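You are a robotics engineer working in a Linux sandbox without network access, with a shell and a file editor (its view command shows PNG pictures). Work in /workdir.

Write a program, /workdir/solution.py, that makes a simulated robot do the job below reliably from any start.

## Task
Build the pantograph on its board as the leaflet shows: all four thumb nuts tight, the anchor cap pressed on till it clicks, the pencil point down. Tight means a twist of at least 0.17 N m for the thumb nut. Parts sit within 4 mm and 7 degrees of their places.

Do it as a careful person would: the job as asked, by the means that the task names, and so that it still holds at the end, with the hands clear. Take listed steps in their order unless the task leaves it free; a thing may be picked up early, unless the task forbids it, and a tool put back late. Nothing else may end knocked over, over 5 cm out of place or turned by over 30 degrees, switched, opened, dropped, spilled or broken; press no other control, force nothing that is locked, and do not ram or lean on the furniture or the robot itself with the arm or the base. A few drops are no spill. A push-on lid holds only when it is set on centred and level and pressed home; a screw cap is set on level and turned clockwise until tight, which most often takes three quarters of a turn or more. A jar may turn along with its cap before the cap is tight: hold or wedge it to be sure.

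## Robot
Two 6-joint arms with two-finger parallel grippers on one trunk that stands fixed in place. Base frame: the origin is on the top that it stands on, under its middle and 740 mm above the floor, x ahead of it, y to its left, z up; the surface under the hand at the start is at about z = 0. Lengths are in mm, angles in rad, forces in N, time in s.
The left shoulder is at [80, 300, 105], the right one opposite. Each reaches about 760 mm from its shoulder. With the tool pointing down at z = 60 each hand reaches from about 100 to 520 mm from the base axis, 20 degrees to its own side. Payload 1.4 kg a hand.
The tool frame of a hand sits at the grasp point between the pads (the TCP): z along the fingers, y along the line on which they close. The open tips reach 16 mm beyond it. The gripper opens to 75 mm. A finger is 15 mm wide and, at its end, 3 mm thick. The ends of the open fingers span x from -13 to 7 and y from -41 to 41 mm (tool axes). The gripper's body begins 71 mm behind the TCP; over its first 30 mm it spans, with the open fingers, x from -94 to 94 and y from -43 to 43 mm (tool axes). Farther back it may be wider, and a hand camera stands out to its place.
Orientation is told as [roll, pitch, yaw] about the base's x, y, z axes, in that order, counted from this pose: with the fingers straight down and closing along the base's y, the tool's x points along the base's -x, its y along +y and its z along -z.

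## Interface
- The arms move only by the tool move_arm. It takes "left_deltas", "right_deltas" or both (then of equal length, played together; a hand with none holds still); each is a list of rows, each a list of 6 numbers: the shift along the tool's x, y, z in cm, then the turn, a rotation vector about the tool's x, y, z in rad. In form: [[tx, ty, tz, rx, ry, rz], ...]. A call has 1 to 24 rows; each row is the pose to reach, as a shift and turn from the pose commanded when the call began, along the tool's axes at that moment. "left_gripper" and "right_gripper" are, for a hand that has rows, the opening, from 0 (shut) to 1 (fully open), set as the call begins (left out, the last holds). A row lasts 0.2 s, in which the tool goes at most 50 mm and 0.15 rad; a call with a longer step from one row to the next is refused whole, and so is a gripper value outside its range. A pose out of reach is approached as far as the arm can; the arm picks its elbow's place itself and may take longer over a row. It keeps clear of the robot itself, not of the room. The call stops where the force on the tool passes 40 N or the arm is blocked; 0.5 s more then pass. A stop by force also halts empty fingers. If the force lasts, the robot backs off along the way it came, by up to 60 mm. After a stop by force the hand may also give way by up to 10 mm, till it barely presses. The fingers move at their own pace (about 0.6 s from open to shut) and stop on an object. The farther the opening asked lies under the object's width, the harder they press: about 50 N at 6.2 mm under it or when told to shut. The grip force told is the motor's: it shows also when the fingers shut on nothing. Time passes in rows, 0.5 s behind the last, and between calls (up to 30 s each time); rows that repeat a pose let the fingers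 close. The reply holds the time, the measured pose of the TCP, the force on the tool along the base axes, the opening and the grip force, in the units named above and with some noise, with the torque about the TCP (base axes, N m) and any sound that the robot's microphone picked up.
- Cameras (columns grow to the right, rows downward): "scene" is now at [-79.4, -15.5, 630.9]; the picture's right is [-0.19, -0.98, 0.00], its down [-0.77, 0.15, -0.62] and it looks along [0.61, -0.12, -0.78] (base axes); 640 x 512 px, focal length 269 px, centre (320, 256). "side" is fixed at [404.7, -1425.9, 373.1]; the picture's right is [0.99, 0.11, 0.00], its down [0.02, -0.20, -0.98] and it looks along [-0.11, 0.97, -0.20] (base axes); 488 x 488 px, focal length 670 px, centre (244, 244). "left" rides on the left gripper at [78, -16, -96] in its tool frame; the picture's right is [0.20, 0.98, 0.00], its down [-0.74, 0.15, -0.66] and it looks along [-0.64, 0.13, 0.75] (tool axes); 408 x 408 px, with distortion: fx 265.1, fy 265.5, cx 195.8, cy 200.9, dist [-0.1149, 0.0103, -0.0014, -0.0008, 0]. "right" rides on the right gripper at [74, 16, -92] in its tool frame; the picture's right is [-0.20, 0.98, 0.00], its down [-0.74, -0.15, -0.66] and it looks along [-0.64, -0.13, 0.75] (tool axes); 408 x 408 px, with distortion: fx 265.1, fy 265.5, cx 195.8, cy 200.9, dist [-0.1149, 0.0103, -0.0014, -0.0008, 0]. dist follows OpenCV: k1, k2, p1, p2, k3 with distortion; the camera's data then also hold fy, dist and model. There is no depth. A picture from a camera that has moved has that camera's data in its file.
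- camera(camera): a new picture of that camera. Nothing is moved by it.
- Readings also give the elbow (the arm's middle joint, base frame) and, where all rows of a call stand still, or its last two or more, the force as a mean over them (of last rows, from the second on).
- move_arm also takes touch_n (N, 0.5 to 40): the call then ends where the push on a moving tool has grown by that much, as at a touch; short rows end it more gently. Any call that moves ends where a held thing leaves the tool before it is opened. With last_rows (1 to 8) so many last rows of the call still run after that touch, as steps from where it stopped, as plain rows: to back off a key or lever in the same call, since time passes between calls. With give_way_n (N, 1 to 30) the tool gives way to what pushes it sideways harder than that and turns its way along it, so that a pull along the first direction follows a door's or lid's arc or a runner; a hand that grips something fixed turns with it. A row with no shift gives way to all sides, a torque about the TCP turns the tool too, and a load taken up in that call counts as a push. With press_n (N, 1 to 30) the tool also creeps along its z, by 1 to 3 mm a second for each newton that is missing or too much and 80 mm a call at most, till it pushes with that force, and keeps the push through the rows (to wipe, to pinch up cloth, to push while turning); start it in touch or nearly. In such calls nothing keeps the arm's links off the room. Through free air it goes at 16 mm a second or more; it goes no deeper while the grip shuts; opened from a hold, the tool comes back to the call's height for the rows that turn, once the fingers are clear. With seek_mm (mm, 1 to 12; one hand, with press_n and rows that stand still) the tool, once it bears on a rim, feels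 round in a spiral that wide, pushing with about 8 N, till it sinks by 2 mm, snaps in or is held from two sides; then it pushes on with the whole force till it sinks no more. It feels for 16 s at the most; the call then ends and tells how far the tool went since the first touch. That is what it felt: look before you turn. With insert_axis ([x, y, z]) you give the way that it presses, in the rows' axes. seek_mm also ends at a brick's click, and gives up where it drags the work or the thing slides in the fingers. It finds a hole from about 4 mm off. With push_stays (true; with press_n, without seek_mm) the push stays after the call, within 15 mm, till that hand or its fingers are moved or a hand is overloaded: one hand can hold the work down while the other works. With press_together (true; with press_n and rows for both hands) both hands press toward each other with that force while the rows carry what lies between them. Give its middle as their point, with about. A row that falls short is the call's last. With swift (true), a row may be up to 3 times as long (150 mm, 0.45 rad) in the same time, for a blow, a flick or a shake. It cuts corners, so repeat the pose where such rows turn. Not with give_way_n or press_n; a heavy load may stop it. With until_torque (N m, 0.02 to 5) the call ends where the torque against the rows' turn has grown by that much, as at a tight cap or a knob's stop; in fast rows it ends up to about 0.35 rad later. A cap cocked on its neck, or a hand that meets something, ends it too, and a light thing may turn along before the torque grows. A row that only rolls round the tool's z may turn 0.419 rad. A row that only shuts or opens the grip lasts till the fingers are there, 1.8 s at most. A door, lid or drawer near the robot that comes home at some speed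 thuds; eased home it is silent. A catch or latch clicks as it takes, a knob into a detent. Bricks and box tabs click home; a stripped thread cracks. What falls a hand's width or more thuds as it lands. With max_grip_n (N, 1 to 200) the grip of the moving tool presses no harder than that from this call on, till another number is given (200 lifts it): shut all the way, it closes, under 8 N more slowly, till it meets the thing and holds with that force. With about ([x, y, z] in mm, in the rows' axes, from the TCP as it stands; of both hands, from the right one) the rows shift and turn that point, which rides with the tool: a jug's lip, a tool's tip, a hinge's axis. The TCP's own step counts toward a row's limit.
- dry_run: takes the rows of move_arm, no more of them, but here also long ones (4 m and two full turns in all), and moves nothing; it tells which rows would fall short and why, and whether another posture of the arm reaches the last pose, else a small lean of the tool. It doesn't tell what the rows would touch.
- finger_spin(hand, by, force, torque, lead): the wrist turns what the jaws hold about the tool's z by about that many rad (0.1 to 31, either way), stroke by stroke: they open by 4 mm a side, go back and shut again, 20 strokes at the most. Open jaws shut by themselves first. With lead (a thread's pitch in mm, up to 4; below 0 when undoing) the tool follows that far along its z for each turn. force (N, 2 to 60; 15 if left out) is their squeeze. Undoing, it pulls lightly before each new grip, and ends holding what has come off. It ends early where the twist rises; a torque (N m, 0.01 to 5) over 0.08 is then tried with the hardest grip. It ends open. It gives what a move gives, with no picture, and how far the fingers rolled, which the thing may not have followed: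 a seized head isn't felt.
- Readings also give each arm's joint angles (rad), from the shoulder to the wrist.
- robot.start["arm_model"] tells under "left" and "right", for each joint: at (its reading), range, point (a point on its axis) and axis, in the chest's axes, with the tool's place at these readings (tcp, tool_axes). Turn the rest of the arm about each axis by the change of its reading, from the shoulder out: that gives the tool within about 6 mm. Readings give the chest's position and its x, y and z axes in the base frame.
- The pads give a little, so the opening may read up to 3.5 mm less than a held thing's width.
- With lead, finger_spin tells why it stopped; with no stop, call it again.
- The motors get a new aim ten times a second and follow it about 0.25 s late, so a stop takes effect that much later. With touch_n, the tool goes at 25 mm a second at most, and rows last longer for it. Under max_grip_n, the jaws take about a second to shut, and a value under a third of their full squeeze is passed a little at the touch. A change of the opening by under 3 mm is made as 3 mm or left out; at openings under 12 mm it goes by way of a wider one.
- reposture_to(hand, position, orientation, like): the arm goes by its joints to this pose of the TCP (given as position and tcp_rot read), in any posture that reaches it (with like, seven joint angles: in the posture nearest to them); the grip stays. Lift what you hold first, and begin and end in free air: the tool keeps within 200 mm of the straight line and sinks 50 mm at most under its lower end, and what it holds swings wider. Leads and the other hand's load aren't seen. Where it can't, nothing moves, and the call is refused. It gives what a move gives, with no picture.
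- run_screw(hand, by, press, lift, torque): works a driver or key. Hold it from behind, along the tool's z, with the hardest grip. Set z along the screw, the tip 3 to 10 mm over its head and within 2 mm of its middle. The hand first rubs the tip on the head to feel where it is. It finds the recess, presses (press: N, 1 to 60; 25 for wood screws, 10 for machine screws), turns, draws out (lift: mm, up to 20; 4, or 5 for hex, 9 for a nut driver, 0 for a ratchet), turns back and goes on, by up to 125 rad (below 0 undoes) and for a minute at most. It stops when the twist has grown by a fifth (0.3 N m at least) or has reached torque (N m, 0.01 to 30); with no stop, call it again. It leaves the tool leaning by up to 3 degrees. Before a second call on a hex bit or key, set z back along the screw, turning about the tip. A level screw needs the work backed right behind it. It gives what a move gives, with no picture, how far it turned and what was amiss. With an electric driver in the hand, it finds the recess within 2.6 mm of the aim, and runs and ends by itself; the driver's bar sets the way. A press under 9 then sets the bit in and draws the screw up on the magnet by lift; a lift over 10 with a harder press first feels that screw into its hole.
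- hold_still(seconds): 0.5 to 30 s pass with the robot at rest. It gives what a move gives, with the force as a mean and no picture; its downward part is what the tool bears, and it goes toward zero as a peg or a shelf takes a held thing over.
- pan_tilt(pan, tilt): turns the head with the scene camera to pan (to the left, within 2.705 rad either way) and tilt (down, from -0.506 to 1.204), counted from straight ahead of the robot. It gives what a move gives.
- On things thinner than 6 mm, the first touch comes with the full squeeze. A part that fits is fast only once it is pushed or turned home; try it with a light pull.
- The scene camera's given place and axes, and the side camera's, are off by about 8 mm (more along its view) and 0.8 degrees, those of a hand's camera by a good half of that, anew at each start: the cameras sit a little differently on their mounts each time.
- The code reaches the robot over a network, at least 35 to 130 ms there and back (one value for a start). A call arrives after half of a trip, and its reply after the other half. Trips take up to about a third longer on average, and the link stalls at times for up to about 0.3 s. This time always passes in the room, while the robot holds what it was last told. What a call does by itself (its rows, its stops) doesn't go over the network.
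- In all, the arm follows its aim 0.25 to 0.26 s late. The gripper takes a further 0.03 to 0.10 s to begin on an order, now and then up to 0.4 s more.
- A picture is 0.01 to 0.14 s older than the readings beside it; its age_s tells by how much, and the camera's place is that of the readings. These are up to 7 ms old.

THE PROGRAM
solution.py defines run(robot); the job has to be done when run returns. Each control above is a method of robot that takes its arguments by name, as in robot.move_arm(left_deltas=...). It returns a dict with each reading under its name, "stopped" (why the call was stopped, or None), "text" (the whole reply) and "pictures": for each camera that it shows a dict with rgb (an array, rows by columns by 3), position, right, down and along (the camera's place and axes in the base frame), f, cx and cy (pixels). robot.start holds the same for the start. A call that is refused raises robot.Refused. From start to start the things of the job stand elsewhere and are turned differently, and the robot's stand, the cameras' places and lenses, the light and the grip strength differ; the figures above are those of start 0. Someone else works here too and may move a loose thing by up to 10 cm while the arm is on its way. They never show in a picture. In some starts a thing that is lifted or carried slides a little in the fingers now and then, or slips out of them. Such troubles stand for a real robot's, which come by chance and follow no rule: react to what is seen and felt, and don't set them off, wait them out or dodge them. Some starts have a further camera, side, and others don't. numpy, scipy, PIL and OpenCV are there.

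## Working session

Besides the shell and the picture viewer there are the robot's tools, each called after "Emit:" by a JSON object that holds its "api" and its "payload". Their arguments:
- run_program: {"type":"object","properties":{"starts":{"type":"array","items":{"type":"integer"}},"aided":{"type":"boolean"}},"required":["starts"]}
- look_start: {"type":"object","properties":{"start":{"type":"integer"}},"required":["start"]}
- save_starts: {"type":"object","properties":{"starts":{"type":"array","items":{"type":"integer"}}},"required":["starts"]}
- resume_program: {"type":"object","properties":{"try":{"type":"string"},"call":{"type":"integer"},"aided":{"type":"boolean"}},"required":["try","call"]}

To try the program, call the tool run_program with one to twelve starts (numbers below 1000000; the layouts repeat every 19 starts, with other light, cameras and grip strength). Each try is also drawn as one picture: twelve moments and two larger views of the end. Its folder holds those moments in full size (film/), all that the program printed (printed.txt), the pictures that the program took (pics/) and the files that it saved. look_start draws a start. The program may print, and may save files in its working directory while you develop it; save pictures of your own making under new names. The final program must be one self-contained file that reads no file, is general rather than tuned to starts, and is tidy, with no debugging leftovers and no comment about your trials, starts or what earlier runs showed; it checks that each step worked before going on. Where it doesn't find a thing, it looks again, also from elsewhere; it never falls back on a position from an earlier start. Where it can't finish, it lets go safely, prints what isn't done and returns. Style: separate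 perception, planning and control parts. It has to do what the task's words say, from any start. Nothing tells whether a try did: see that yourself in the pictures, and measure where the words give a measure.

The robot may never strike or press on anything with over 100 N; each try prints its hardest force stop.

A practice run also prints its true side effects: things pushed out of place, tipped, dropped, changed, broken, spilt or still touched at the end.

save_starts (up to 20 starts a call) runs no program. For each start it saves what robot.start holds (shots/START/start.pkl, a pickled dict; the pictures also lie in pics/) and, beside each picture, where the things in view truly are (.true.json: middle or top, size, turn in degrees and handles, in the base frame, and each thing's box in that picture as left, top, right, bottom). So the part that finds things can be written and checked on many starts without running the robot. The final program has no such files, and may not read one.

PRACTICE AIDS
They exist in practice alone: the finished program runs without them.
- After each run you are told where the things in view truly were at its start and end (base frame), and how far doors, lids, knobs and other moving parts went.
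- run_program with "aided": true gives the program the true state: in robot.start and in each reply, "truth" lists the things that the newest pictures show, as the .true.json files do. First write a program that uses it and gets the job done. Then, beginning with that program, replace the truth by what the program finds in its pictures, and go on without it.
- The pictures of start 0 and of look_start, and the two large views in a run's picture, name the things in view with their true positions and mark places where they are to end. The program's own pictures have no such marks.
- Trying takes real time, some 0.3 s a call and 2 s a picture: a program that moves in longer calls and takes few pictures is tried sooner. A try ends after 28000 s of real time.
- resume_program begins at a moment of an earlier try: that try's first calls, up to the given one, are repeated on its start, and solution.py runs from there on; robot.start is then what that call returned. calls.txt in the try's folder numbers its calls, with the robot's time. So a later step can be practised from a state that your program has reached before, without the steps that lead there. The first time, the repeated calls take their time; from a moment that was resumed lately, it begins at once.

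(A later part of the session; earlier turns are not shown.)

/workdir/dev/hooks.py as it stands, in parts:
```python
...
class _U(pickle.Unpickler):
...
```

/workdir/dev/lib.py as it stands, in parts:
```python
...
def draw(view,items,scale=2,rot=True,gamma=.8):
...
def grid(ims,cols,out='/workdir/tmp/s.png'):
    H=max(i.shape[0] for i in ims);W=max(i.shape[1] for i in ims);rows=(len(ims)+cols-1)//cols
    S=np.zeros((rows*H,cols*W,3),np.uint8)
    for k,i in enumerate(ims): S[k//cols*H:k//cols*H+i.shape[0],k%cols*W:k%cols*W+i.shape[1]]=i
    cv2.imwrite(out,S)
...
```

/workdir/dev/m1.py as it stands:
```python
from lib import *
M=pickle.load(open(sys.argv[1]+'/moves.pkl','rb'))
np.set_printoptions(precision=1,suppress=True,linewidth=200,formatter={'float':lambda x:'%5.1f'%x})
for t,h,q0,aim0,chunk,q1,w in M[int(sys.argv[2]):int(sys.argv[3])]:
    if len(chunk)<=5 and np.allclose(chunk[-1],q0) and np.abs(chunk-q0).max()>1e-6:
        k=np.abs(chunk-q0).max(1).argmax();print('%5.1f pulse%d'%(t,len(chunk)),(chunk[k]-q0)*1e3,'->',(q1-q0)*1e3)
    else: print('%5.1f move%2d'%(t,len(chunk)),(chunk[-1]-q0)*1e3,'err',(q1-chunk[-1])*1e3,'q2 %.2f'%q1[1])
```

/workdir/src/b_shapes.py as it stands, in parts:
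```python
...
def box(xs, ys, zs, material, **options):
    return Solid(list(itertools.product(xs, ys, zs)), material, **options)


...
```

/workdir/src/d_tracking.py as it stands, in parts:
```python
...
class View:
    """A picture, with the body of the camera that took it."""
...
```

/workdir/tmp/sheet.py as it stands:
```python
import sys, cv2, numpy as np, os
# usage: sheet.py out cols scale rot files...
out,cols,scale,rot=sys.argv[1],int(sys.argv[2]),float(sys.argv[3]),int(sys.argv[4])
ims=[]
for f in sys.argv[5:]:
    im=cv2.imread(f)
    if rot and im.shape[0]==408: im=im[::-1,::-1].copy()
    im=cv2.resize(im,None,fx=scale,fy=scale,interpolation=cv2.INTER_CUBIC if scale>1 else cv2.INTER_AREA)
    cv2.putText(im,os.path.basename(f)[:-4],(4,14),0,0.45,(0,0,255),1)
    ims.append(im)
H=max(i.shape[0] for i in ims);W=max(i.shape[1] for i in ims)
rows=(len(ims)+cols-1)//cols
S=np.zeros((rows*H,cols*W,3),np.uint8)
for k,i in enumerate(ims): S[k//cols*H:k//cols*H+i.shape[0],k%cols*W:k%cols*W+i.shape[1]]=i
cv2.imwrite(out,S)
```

```bash
cd /workdir && cat runs/015_start0/log.txt | cut -c1-400; cat runs/015_start0/calls.txt | tail -4; ls runs/015_start0/film
```

```text
   0.0 c1   look 1 l: finger 61 q0.98 d2.3/7; finger 61 q0.98 d3.6/4; bar_board 51 q0.98 d7.9/36
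   0.0 c2   look 2 r: finger 60 q0.95 d11.8/12; finger 66 q0.99 d9.2/8
   0.0 c2 plan pivot 0.7 ('right', 0.0, (0, 0, 27.0))
   9.7 c7   look 7 r: finger 58 q0.98 d0.1/4; finger 61 q0.95 d0.2/1; pivot_board 49 q0.94 d1.5/38; board 34 q0.96 d0.7/10; pivot 30 q0.86 d1.1/8
  12.2 c8 glide error [ 1.58 -2.09  1.72 -1.06 -6.93 -8.86]
  12.2 c9   look 9 r: finger 56 q0.98 d0.1/3; finger 62 q0.97 d0.1/1; pivot_board 29 q0.97 d0.7/2; board 29 q0.97 d0.5/5; pivot 33 q0.86 d0.8/16
  14.6 c10 glide error [-0.01 -1.17 -0.44  0.75  1.22 -3.7 ]
  14.6 c11   look 11 r: finger 57 q0.97 d0.1/3; finger 60 q0.95 d0.1/1; pivot_board 26 q0.96 d0.4/1; board 25 q0.92 d0.7/2; pivot 22 q0.73 d0.6/6
  14.6 c12   look 12 r: finger 55 q0.98 d0.1/2; finger 62 q0.92 d0.1/1; pivot_board 26 q0.96 d0.0/0; board 25 q0.92 d0.1/0; pivot 22 q0.84 d0.4/4
  17.2 c14 gripped 4.6 50.3 [-0.69  1.88 -1.82  1.94  1.17  2.69]
  17.2 c14 in hand [-0.41 -0.83  0.09 -2.18 -9.67  6.04]
  17.2 c15   look 15 r: pivot_board 28 q0.97 d0.7/2; board 25 q0.92 d0.4/0; !pivot 6 q0.43 d0.2/14
  17.2 c15 in hand [-0.24 -0.76  0.36 -2.7  -7.86  6.97]
  19.4 c17   look 17 r: pivot_board 33 q0.97 d0.3/1; board 27 q0.96 d0.1/0; pivot 25 q0.96 d0.9/14
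  19.4 c17 in hand [-1.19 -0.39  0.32  3.19 -2.36 18.05]
  24.0 c18 STOPPED 1]
right joints allow a turn about the tool's z of: [2.269, -1.92]
chest position: [0.0, 0.0, 104.9]
chest axes: [[1.0, 0.0, 0.0], [0.0, 1.0, 0.0], [0.0, 0.0, 1.0]]
head pan, tilt: [-0.19, 0.899]
stopped in row 20 (right hand): the held thing left the tool; the commanded pose is now the measured one
  24.0 c18 CHECKPOINT 18 cpu 1
15 17.3 s camera
16 19.4 s move_arm
17 19.5 s camera
18 24.0 s move_arm
00_0s.png
01_0s.png
02_5s.png
03_5s.png
04_12s.png
05_12s.png
06_17s.png
07_17s.png
08_24s.png
09_24s.png
10_24s.png
11_24s.png
```

View /workdir/runs/015_start0/film.png

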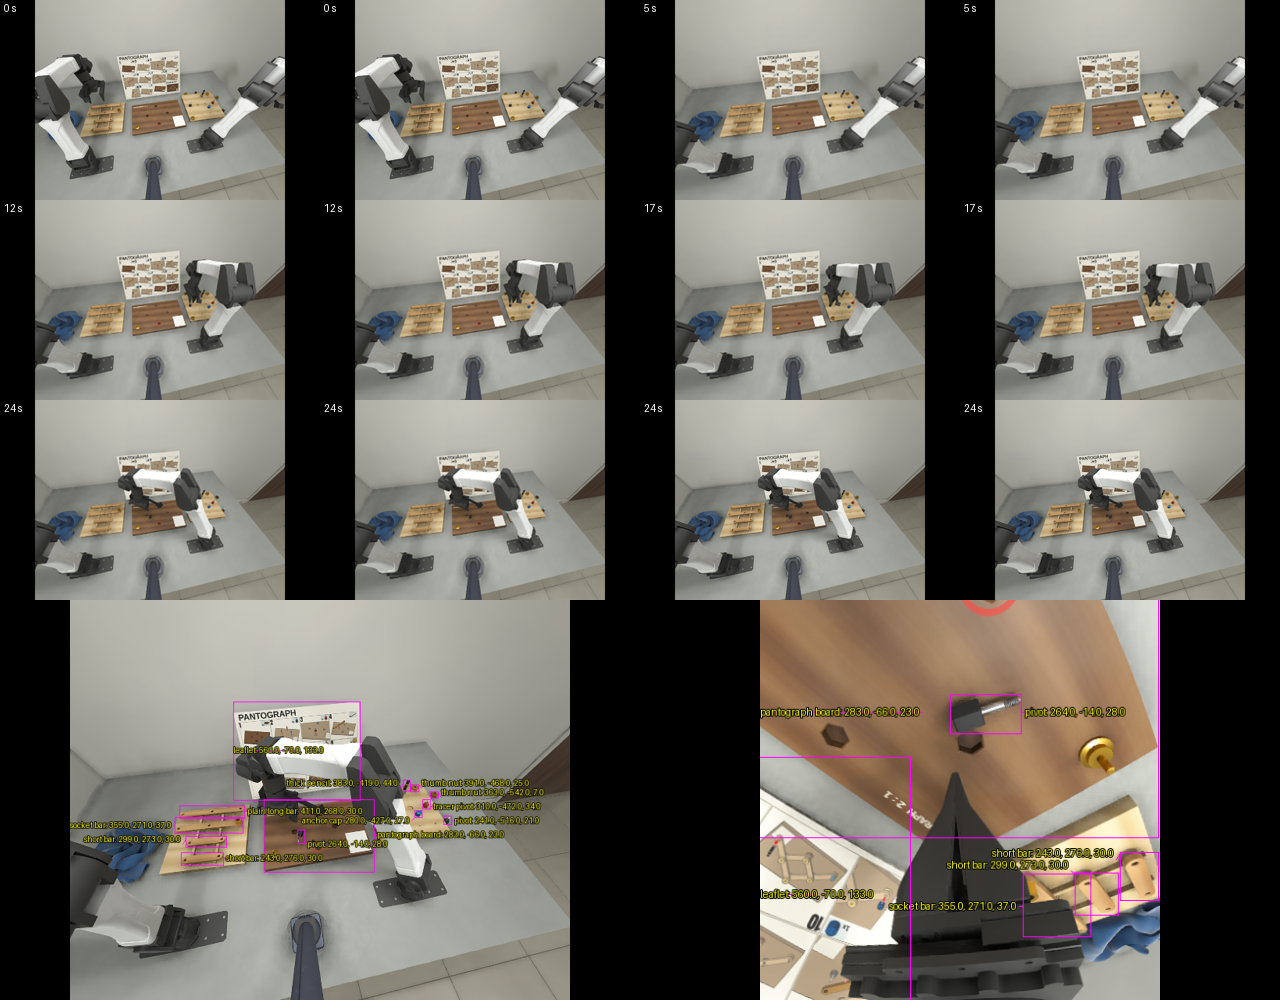

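Emit:
{"api": "run_program", "payload": {"starts": [0,19], "aided": true}}

```text
start 0: the program crashed; ended at 268 s after 215 calls; force stops 0; side effects: pg short0 is still touched; picture: runs/016_start0/film.png
truly, at the start (base frame, mm): pantograph board middle [283.0, -66.0, 23.0], turned -91.0 degrees; pivot middle [316.0, -304.0, 34.0], turned -92.0 degrees; pivot middle [241.0, -516.0, 21.0], turned 125.0 degrees; pivot middle [430.0, -395.0, 21.0], turned 118.0 degrees; tracer pivot middle [310.0, -472.0, 34.0], turned -92.0 degrees; plain long bar middle [411.0, 268.0, 30.0], turned -93.0 degrees; socket bar middle [355.0, 271.0, 37.0], turned -93.0 degrees; short bar middle [299.0, 273.0, 30.0], turned -93.0 degrees; short bar middle [243.0, 276.0, 30.0], turned -93.0 degrees; thick pencil middle [383.0, -419.0, 44.0], turned -92.0 degrees; thumb nut middle [216.0, -283.0, 25.0], turned -111.0 degrees; thumb nut middle [436.0, -316.0, 7.0], turned 166.0 degrees; thumb nut middle [363.0, -542.0, 7.0], turned 155.0 degrees; thumb nut middle [391.0, -468.0, 25.0], turned -6.0 degrees; anchor cap middle [280.0, -427.0, 27.0], turned -166.0 degrees; bar board middle [327.0, 272.0, 13.0], turned -93.0 degrees
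truly, at the end (base frame, mm): pantograph board middle [283.0, -66.0, 23.0], turned -91.0 degrees; pivot middle [289.0, 0.0, 32.0], turned -31.0 degrees; pivot middle [355.0, -67.0, 32.0], turned -151.0 degrees; pivot middle [287.0, -134.0, 32.0], turned 149.0 degrees; tracer pivot middle [221.0, -65.0, 32.0], turned 30.0 degrees; plain long bar middle [288.0, 0.0, 33.0], turned -46.0 degrees; socket bar middle [355.0, 271.0, 37.0], turned -93.0 degrees; short bar middle [268.0, -127.0, 62.0], turned -46.0 degrees; short bar middle [243.0, 276.0, 30.0], turned -93.0 degrees; thick pencil middle [383.0, -419.0, 44.0], turned -92.0 degrees; thumb nut middle [216.0, -283.0, 25.0], turned -111.0 degrees; thumb nut middle [436.0, -316.0, 7.0], turned 166.0 degrees; thumb nut middle [363.0, -542.0, 7.0], turned 155.0 degrees; thumb nut middle [391.0, -468.0, 25.0], turned -6.0 degrees; anchor cap middle [280.0, -427.0, 27.0], turned -166.0 degrees; pivot board middle [308.0, -388.0, 20.0], turned -92.0 degrees
0 plan pivot 0.7 ('right', 0.0, (0, 0, 27.0))
40 released [ -1.64  -1.2    2.26  -8.93 -21.13   4.49] true off [-0.2 -0.1] z [11.0, 53.0] tilt 0 yaw 60.0 board [283.0, -66.0] -91.0
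40 plan pivot 1.7 ('right', 0.0, (0, 0, 27.0))
76 released [-0.72 -0.35 -0.93  5.84  0.87  3.46] true off [-0.2  0.3] z [11.0, 53.0] tilt 0 yaw -60.0 board [283.0, -66.0] -91.0
76 plan pivot 0.7 ('right', 0.0, (0, 0, 27.0))
106 released [ -1.37   0.11   0.34   1.27  -2.37 -20.25] true off [ 0.2 -0.7] z [11.0, 53.0] tilt 0 yaw 240.0 board [283.0, -66.0] -91.0
106 plan tracer pivot 0.7 ('right', 0.0, (0, 0, 27.0))
142 released [ -1.29  -0.3   -1.39  10.68   5.2  -23.51] true off [ 0.2 -1.1] z [11.0, 53.0] tilt 0 yaw 121.0 board [283.0, -66.0] -91.0
142 plan plain long bar 1.5 ('left', 0.0, (0, 0, 4.0))
188 entered [-0.25 -0.14 23.08  5.02  7.96 -0.63] true off [-0.2 -1.1] z [52.0, 62.0] tilt 1 yaw 46.0 board [283.0, -66.0] -91.0
191 lowered [-1.41  0.06  2.2   5.76  3.86 -1.92] true off [-1.2 -1.1] z [32.0, 40.0] tilt 1 yaw 45.0 board [283.0, -66.0] -91.0
195 released [-1.51 -0.52  0.35  4.56 -2.37 -5.57] true off [-1.2 -1.1] z [29.0, 37.0] tilt 0 yaw 45.0 board [283.0, -66.0] -91.0
195 plan short bar 2.2 ('left', 0.0, (-15, 0, 4.0))
Traceback (most recent call last):
  File "solution.py", line 1375, in run
    hand, seat, gap = bring(bench, part, seat, entry, [.4, .4, 1.5, .012, .012, .005])
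                      ~~~~~^^^^^^^^^^^^^^^^^^^^^^^^^^^^^^^^^^^^^^^^^^^^^^^^^^^^^^^^^^^
  File "solution.py", line 1352, in bring
    gap = line_up(bench, hand, bench.board, seat, entry, np.array(tol), [part] * ('bar' in part.name))
  File "solution.py", line 1257, in line_up
    raise Setback(f'the {part.name} could not be lined up')
<run_path>.Setback: the short bar could not be lined up

start 19: the program crashed; ended at 277 s after 215 calls; force stops 0; side effects: pg short0 is still touched; picture: runs/016_start19/film.png
truly, at the start (base frame, mm): pantograph board middle [283.0, -66.0, 23.0], turned -91.0 degrees; pivot middle [316.0, -304.0, 34.0], turned -92.0 degrees; pivot middle [241.0, -516.0, 21.0], turned 125.0 degrees; pivot middle [430.0, -395.0, 21.0], turned 118.0 degrees; tracer pivot middle [310.0, -472.0, 34.0], turned -92.0 degrees; plain long bar middle [411.0, 268.0, 30.0], turned -93.0 degrees; socket bar middle [355.0, 271.0, 37.0], turned -93.0 degrees; short bar middle [299.0, 273.0, 30.0], turned -93.0 degrees; short bar middle [243.0, 276.0, 30.0], turned -93.0 degrees; thick pencil middle [383.0, -419.0, 44.0], turned -92.0 degrees; thumb nut middle [216.0, -283.0, 25.0], turned -111.0 degrees; thumb nut middle [436.0, -316.0, 7.0], turned 166.0 degrees; thumb nut middle [363.0, -542.0, 7.0], turned 155.0 degrees; thumb nut middle [391.0, -468.0, 25.0], turned -6.0 degrees; anchor cap middle [280.0, -427.0, 27.0], turned -166.0 degrees; bar board middle [327.0, 272.0, 13.0], turned -93.0 degrees
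truly, at the end (base frame, mm): pantograph board middle [283.0, -66.0, 23.0], turned -91.0 degrees; pivot middle [289.0, 1.0, 32.0], turned -32.0 degrees; pivot middle [355.0, -67.0, 32.0], turned -150.0 degrees; pivot middle [287.0, -134.0, 32.0], turned 150.0 degrees; tracer pivot middle [221.0, -66.0, 32.0], turned 29.0 degrees; plain long bar middle [289.0, 0.0, 33.0], turned -46.0 degrees; socket bar middle [355.0, 271.0, 37.0], turned -93.0 degrees; short bar middle [274.0, -136.0, 57.0], turned -45.0 degrees; short bar middle [243.0, 276.0, 30.0], turned -93.0 degrees; thick pencil middle [383.0, -420.0, 44.0], turned -92.0 degrees; thumb nut middle [216.0, -283.0, 25.0], turned -111.0 degrees; thumb nut middle [436.0, -316.0, 7.0], turned 166.0 degrees; thumb nut middle [363.0, -542.0, 7.0], turned 155.0 degrees; thumb nut middle [391.0, -468.0, 25.0], turned -6.0 degrees; anchor cap middle [280.0, -427.0, 27.0], turned -166.0 degrees; pivot board middle [308.0, -389.0, 20.0], turned -92.0 degrees
0 plan pivot 0.7 ('right', 0.0, (0, 0, 27.0))
43 released [ -1.18  -0.64   2.66  -2.25 -20.18   3.69] true off [-0.2 -0.1] z [11.0, 53.0] tilt 0 yaw 59.0 board [283.0, -66.0] -91.0
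43 plan pivot 1.7 ('right', 0.0, (0, 0, 27.0))
83 released [-0.22 -0.02 -1.04  8.5   2.06  6.27] true off [-0.2  0.3] z [11.0, 53.0] tilt 0 yaw -59.0 board [283.0, -66.0] -91.0
83 plan pivot 0.7 ('right', 0.0, (0, 0, 27.0))
113 released [-0.51 -0.   -1.57  1.64 10.19 -3.2 ] true off [ 0.2 -0.7] z [11.0, 53.0] tilt 0 yaw 241.0 board [283.0, -66.0] -91.0
113 plan tracer pivot 0.7 ('right', 0.0, (0, 0, 27.0))
147 released [ 0.02 -0.21 -0.22 -1.49 22.65  0.42] true off [ 0.2 -1.1] z [11.0, 53.0] tilt 0 yaw 120.0 board [283.0, -66.0] -91.0
147 plan plain long bar 1.5 ('left', 0.0, (0, 0, 4.0))
189 entered [-0.48  0.46 21.84  3.48 16.04 -0.12] true off [-0.2 -1.1] z [50.0, 62.0] tilt 2 yaw 46.0 board [283.0, -66.0] -91.0
193 lowered [-0.94  0.72 -0.1   4.76  7.93 -0.44] true off [-0.2 -1.1] z [29.0, 39.0] tilt 1 yaw 46.0 board [283.0, -66.0] -91.0
198 released [-0.94  0.06  0.    3.15 -2.82 -2.39] true off [-0.2 -1.1] z [29.0, 37.0] tilt 0 yaw 45.0 board [283.0, -66.0] -91.0
198 plan short bar 2.1 ('left', 0.0, (-15, 0, 4.0))
Traceback (most recent call last):
  File "solution.py", line 1375, in run
    hand, seat, gap = bring(bench, part, seat, entry, [.4, .4, 1.5, .012, .012, .005])
                      ~~~~~^^^^^^^^^^^^^^^^^^^^^^^^^^^^^^^^^^^^^^^^^^^^^^^^^^^^^^^^^^^
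  File "solution.py", line 1352, in bring
    gap = line_up(bench, hand, bench.board, seat, entry, np.array(tol), [part] * ('bar' in part.name))
  File "solution.py", line 1257, in line_up
    raise Setback(f'the {part.name} could not be lined up')
<run_path>.Setback: the short bar could not be lined up
```

```bash
cd /workdir && sed -n '/plan short bar/,$p' runs/016_start0/log.txt | cut -c1-200 | head -48; cd dev; python m1.py ../runs/016_start0 -22 1000
```

```text
 195.3 c154 plan short bar 2.2 ('left', 0.0, (-15, 0, 4.0))
 200.6 c156   look 156 l: bar_board 63 q0.98 d0.8/2; short_bar 32 q0.79 d0.6/1
 202.9 c157 glide error [-0.53  1.18 -0.53  2.51  6.1   3.5 ]
 202.9 c158   look 158 l: bar_board 41 q0.98 d0.4/2; short_bar 32 q0.91 d0.1/0
 205.3 c159 glide error [ 0.38 -0.    0.63  0.76  1.32  0.99]
 205.3 c160   look 160 l: bar_board 28 q0.97 d0.7/2; short_bar 16 q0.94 d0.2/1
 205.3 c161   look 161 l: bar_board 28 q0.97 d0.0/0; short_bar 16 q0.94 d0.0/0
 208.0 c163 gripped 21.1 50.2 [-0.7  -0.62  0.43  0.07 -0.95 -1.33]
 208.0 c163 in hand [ 0.19  1.04 -0.79 -0.15  1.04 -2.26]
 208.0 c164   look 164 l: bar_board 28 q0.97 d0.1/0; short_bar 16 q0.82 d0.3/19
 208.0 c164 in hand [  0.     0.56  -0.73  -0.42   1.51 -21.13]
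 210.4 c166   look 166 l: bar_board 37 q0.97 d0.3/1; short_bar 16 q0.76 d0.2/7
 210.4 c166 in hand [  0.08   0.48  -0.68  -3.23  -0.76 -22.07]
 215.7 c168   look 168 l: board 151 q0.97 d1.6/4; !pivot_board 5 q0.52 d0.2/0; short_bar 37 q0.66 d0.7/29
 217.7 c170   look 170 l: board 130 q0.97 d0.2/1; short_bar 39 q0.80 d0.6/19
 217.7 c170 line up [-0.4  -0.49 -2.24 20.21 16.76  8.27]
 219.4 c172   look 172 l: board 137 q0.97 d0.4/1; short_bar 39 q0.70 d0.2/8
 219.4 c172 line up [-4.69  9.73  0.68 45.19 27.35  5.73]
 221.0 c173 line up [-4.04  8.45  2.17 41.72 23.01 -1.95]
 222.4 c174 line up [-7.85 15.38  0.43 61.13 34.3   4.19]
 223.9 c176   look 176 l: board 138 q0.97 d0.5/2; !pivot_board 3 q0.56 d0.2/0; short_bar 39 q0.68 d0.2/5
 223.9 c176 line up [-6.81 14.63  2.28 61.49 33.1   0.11]
 225.5 c177 line up [-6.56 14.52  3.02 60.51 32.81  1.21]
 227.1 c178 line up [-6.18 11.94  6.18 53.65 33.13  0.63]
 228.5 c180   look 180 l: board 146 q0.97 d0.6/2; !pivot_board 4 q0.55 d0.2/0; short_bar 39 q0.70 d0.2/6
 228.5 c180 line up [-10.22  19.99  -2.4   77.33  43.61   1.45]
 230.2 c181 line up [-10.34  20.12  -0.19  78.54  44.48   1.44]
 231.6 c182 line up [-9.39 18.42  2.47 73.03 42.04  1.17]
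 233.0 c184   look 184 l: board 139 q0.98 d0.1/0; !pivot_board 3 q0.35 d0.2/0; short_bar 39 q0.72 d0.2/3
 233.0 c184 line up [-8.78 17.27  4.16 71.89 41.69  2.39]
 234.6 c185 line up [-8.81 16.93  4.58 71.46 41.52  0.17]
 236.0 c186 line up [-8.6  16.61  4.66 70.43 40.69  0.13]
 237.4 c188   look 188 l: board 138 q0.97 d0.5/2; !pivot_board 3 q0.42 d0.2/0; short_bar 39 q0.78 d0.1/2
 237.4 c188 line up [-8.48 16.66  4.23 70.37 40.67  0.39]
 239.0 c189 line up [-8.52 16.64  4.19 70.26 40.6   0.41]
 240.4 c190 line up [-8.4  16.6   4.19 70.   40.42  1.59]
 241.8 c192   look 192 l: board 138 q0.97 d0.5/2; !pivot_board 3 q0.63 d0.3/0; short_bar 39 q0.75 d0.2/3
 241.8 c192 line up [-8.34 16.49  3.93 71.08 42.19 -1.62]
 243.4 c193 line up [-8.57 16.41  3.78 70.97 42.07  0.62]
 244.8 c194 line up [-8.41 16.43  3.78 70.79 41.97  0.49]
 246.3 c196   look 196 l: board 135 q0.97 d0.0/0; !pivot_board 3 q0.63 d0.3/0; short_bar 39 q0.72 d0.1/2
 246.3 c196 line up [-8.12 15.87  4.29 68.95 41.68  1.07]
 247.8 c197 line up [-7.96 15.67  4.26 67.83 40.81  1.04]
 249.2 c198 line up [-7.63 15.06  5.27 66.85 39.32  1.06]
 250.7 c200   look 200 l: board 140 q0.97 d0.2/1; !pivot_board 5 q0.47 d0.2/0; short_bar 40 q0.66 d0.1/4
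 250.7 c200 line up [-11.63  23.88   0.39  91.87  51.19   1.67]
 252.2 c201 line up [-11.57  23.35   0.38  89.87  51.04   1.63]
 253.7 c202 line up [-11.52  23.03   1.    89.53  50.86   1.63]
237.4 move 4 [  0.0  -5.9   0.0   6.7   0.1   0.2] err [ -0.6   6.9  -1.0  -4.7  -0.6   0.5] q2 0.95
239.0 move 4 [  0.0  -5.0   0.0   4.7   0.9   0.4] err [  0.2   5.5  -0.9  -4.3  -0.9  -0.5] q2 0.95
240.4 move 4 [  0.0  -4.9   0.0   4.3   0.6   0.4] err [ -0.5   4.6   0.2  -4.1  -0.7  -1.9] q2 0.95
241.8 move 4 [  0.0  -5.0   0.0   4.1   1.3   1.5] err [  0.9   1.3   6.2  -7.8  -0.9   2.6] q2 0.95
243.4 move 4 [  0.0  -4.3   0.0   7.8   0.7  -1.7] err [  0.7   5.3  -2.2  -6.5  -0.8  -2.0] q2 0.95
244.8 move 4 [  0.0  -4.0   0.0   6.5  -0.1   0.6] err [ -0.6   3.6   0.2  -6.4   0.1   0.0] q2 0.95
246.3 move 4 [  0.0  -4.0   0.0   6.4   0.6   0.5] err [ -0.5   3.1   3.6  -6.6   0.8   0.1] q2 0.95
247.8 move 4 [  0.0  -5.1   0.0   6.6   0.7   1.0] err [  0.0   6.5  -1.9  -4.2  -1.2  -1.0] q2 0.95
249.2 move 4 [  0.0  -5.1   0.0   4.2   0.9   1.0] err [  0.5   3.9   5.6  -5.9  -2.7  -1.5] q2 0.95
250.7 move 4 [  1.9  28.8 -67.4   5.9  -4.0  -0.7] err [ -2.0  -7.9   8.7  -4.1   1.3   2.7] q2 0.97
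252.2 move 4 [  0.0   0.0   0.0   4.1   3.9   0.0] err [  0.2  -0.8   0.8  -2.6  -2.2  -0.2] q2 0.97
253.7 move 4 [  0.0   0.0   0.0   2.6   2.8   0.0] err [  0.4  -1.9   4.4  -5.0  -2.8  -0.4] q2 0.97
255.1 move 4 [  0.0   0.0   0.0   5.0   0.0   0.0] err [  0.5   0.9  16.4  -4.1  -1.8  -0.3] q2 0.97
256.7 move 4 [  0.0  -6.6   0.0   4.1   2.9   1.9] err [ -0.9   9.9  -5.9   0.9  -1.4  -0.1] q2 0.97
258.1 move 4 [  0.0  -6.0   0.0  -0.9   3.2   0.7] err [ -0.1   5.2   0.6   0.1   1.3   0.4] q2 0.97
259.5 move 4 [  0.0  -5.9   0.0  -0.1   0.3  -0.2] err [ -1.2   0.9  15.2  -6.9  -0.2   0.4] q2 0.97
261.1 move 4 [  2.6  26.9 -68.0   6.9  -8.5  -2.5] err [ -0.3  -2.5 -10.0   0.4   1.2  -1.1] q2 0.99
262.6 move 4 [  1.6   6.4   0.0  -0.4  -2.3   0.2] err [ -1.4  -5.5   7.5  -0.3   0.2  -0.2] q2 0.99
264.0 move 4 [  0.0   0.0   0.0   0.3   4.0   0.0] err [  0.6  -5.9  10.9  -7.3  -3.4   0.3] q2 0.98
265.6 move 4 [  0.0   0.0   0.0   7.3   5.5   0.0] err [ -1.7   2.8  -5.4  -3.0  -2.8   0.7] q2 0.99
267.0 move 4 [  0.0   0.0   0.0   3.0   5.7   0.0] err [  0.4   0.6  -0.7  -1.3  -4.1  -1.4] q2 0.99
268.4 move 4 [  0.0   0.0   0.0   1.3   3.9   0.0] err [  0.4  -1.8   3.8  -3.3  -3.9  -0.4] q2 0.99
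```

```bash
cd /workdir && grep -n "look 1[2-5]. l" runs/016_start0/log.txt | cut -c1-170; ls runs/016_start0/o01[2-7]*.jpg | tr '\n' ' ' | sed 's/runs.016_start0.//g'; python tmp/sheet.py tmp/s.png 3 0.7 0 runs/016_start0/o0{158,164,166,168,170,153}.jpg 2>&1 | tail -1
```

```text
110: 158.2 c121   look 121 l: finger 63 q0.98 d0.1/2; finger 63 q0.91 d0.4/3; bar_board 43 q0.98 d4.6/10; plain_long_bar 39 q0.93 d0.4/3
112: 160.7 c123   look 123 l: finger 54 q0.96 d0.2/1; finger 63 q0.83 d0.2/1; bar_board 19 q0.95 d1.1/2; plain_long_bar 16 q0.88 d0.6/3
114: 163.0 c125   look 125 l: finger 59 q0.75 d0.0/1; finger 63 q0.59 d0.2/1; bar_board 14 q0.93 d0.1/0; plain_long_bar 16 q0.82 d0.3/1
115: 163.0 c126   look 126 l: finger 59 q0.75 d0.1/0; finger 63 q0.58 d0.2/1; bar_board 14 q0.93 d0.0/0; plain_long_bar 16 q0.94 d0.1/0
118: 165.6 c129   look 129 l: bar_board 13 q0.93 d0.0/0; plain_long_bar 16 q0.82 d0.4/2
120: 167.8 c131   look 131 l: bar_board 13 q0.93 d0.1/1; plain_long_bar 16 q0.71 d0.2/6
122: 174.4 c134   look 134 l: board 104 q0.97 d5.9/3; plain_long_bar 51 q0.88 d0.4/15
123: 176.4 c136   look 136 l: board 95 q0.96 d0.8/2; plain_long_bar 52 q0.92 d0.3/4
127: 180.4 c140   look 140 l: board 86 q0.97 d2.6/6; plain_long_bar 51 q0.92 d0.3/2
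131: 184.3 c144   look 144 l: board 94 q0.95 d1.9/4; plain_long_bar 51 q0.88 d0.2/2
133: 185.7 c146   look 146 l: board 93 q0.96 d0.5/2; plain_long_bar 49 q0.90 d0.1/2
136: 187.5 c148   look 148 l: board 87 q0.95 d0.3/1; plain_long_bar 49 q0.94 d0.1/2
138: 191.1 c150   look 150 l: board 70 q0.96 d0.8/2; plain_long_bar 45 q0.89 d0.1/2
140: 195.3 c154   look 154 l: finger 63 q0.59 d0.0/0; finger 63 q0.89 d0.1/1; board 90 q0.95 d0.5/2; plain_long_bar 91 q0.96 d0.2/10
144: 200.6 c156   look 156 l: bar_board 63 q0.98 d0.8/2; short_bar 32 q0.79 d0.6/1
146: 202.9 c158   look 158 l: bar_board 41 q0.98 d0.4/2; short_bar 32 q0.91 d0.1/0
o0121.jpg o0123.jpg o0125.jpg o0126.jpg o0129.jpg o0131.jpg o0134.jpg o0136.jpg o0140.jpg o0144.jpg o0146.jpg o0148.jpg o0150.jpg o0154.jpg o0156.jpg o0158.jpg o0160.jpg o0161.jpg o0164.jpg o0166.jpg o0168.jpg o0170.jpg o0172.jpg o0176.jpg 
```

```bash
cd /workdir && python tmp/sheet.py tmp/s.png 3 0.7 0 runs/016_start0/o0{158,164,168,170,146,154}.jpg
```

```text
(no output)
```

View /workdir/tmp/s.png

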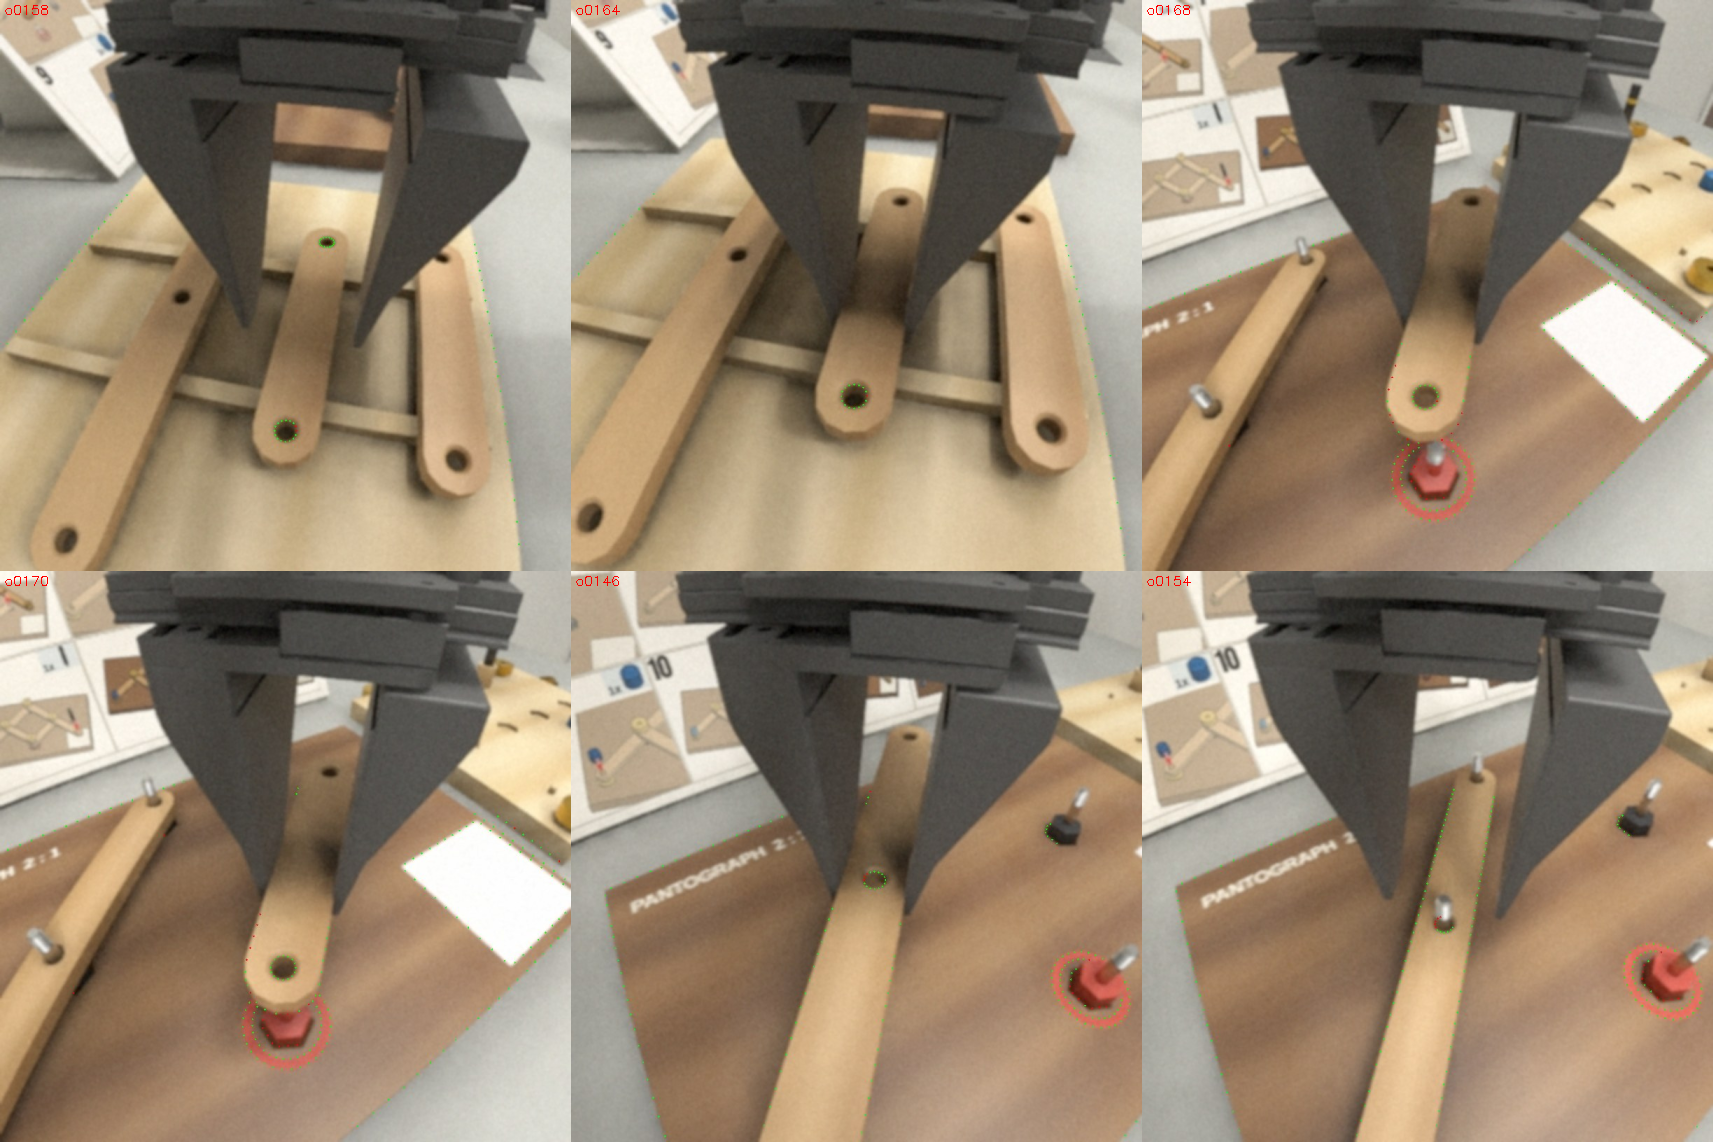

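```bash
cd /workdir/dev && cat >> lib.py <<'E'
exec(compile(open('/workdir/dev/hooks.py').read(),'hooks','exec'))
import json
def load_state(path): return _load(path)
def _load(path):
    u=_U(open(path,'rb'));u.robot=None;return u.load()[0]
def load_pic(run,call,cam):
    f=glob.glob(f'/workdir/runs/{run}/pics/*{call:03d}_{cam}.png')[0];p=json.load(open(f[:-4]+'.json'));p['rgb']=cv2.imread(f)[...,::-1].copy();return p
E
ls ../runs/016_start0/pics | tail -4; ls ../runs/016_start0/*.pkl
cat > v1.py <<'E'
from lib import *
b=load_state('/workdir/runs/016_start0/state215.pkl');h=b.hands[0]
f=sorted(glob.glob('/workdir/runs/016_start0/pics/*left.png'))[-1];p=json.load(open(f[:-4]+'.json'));p['rgb']=cv2.imread(f)[...,::-1].copy()
ims=[]
for zs in ((-100,-42),(-100,-62)):
    h.palm.solids=[box((-94,8),(-65,65),zs,'gripper',step=10,weight=0)]
    v=View(b.world,h.camera,p);im=draw(v,[],2,False);m=cv2.resize(v.hidden.astype(np.uint8),None,fx=2,fy=2,interpolation=cv2.INTER_NEAREST)
    cv2.drawContours(im,cv2.findContours(m,cv2.RETR_LIST,cv2.CHAIN_APPROX_NONE)[0],-1,(0,255,255),1);ims.append(im[::-1,::-1])
grid(ims,2)
E
python v1.py
```

```text
239_left.json
239_left.png
243_left.json
243_left.png
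../runs/016_start0/moves.pkl
../runs/016_start0/state116.pkl
../runs/016_start0/state154.pkl
../runs/016_start0/state215.pkl
../runs/016_start0/state36.pkl
../runs/016_start0/state61.pkl
../runs/016_start0/state86.pkl
```

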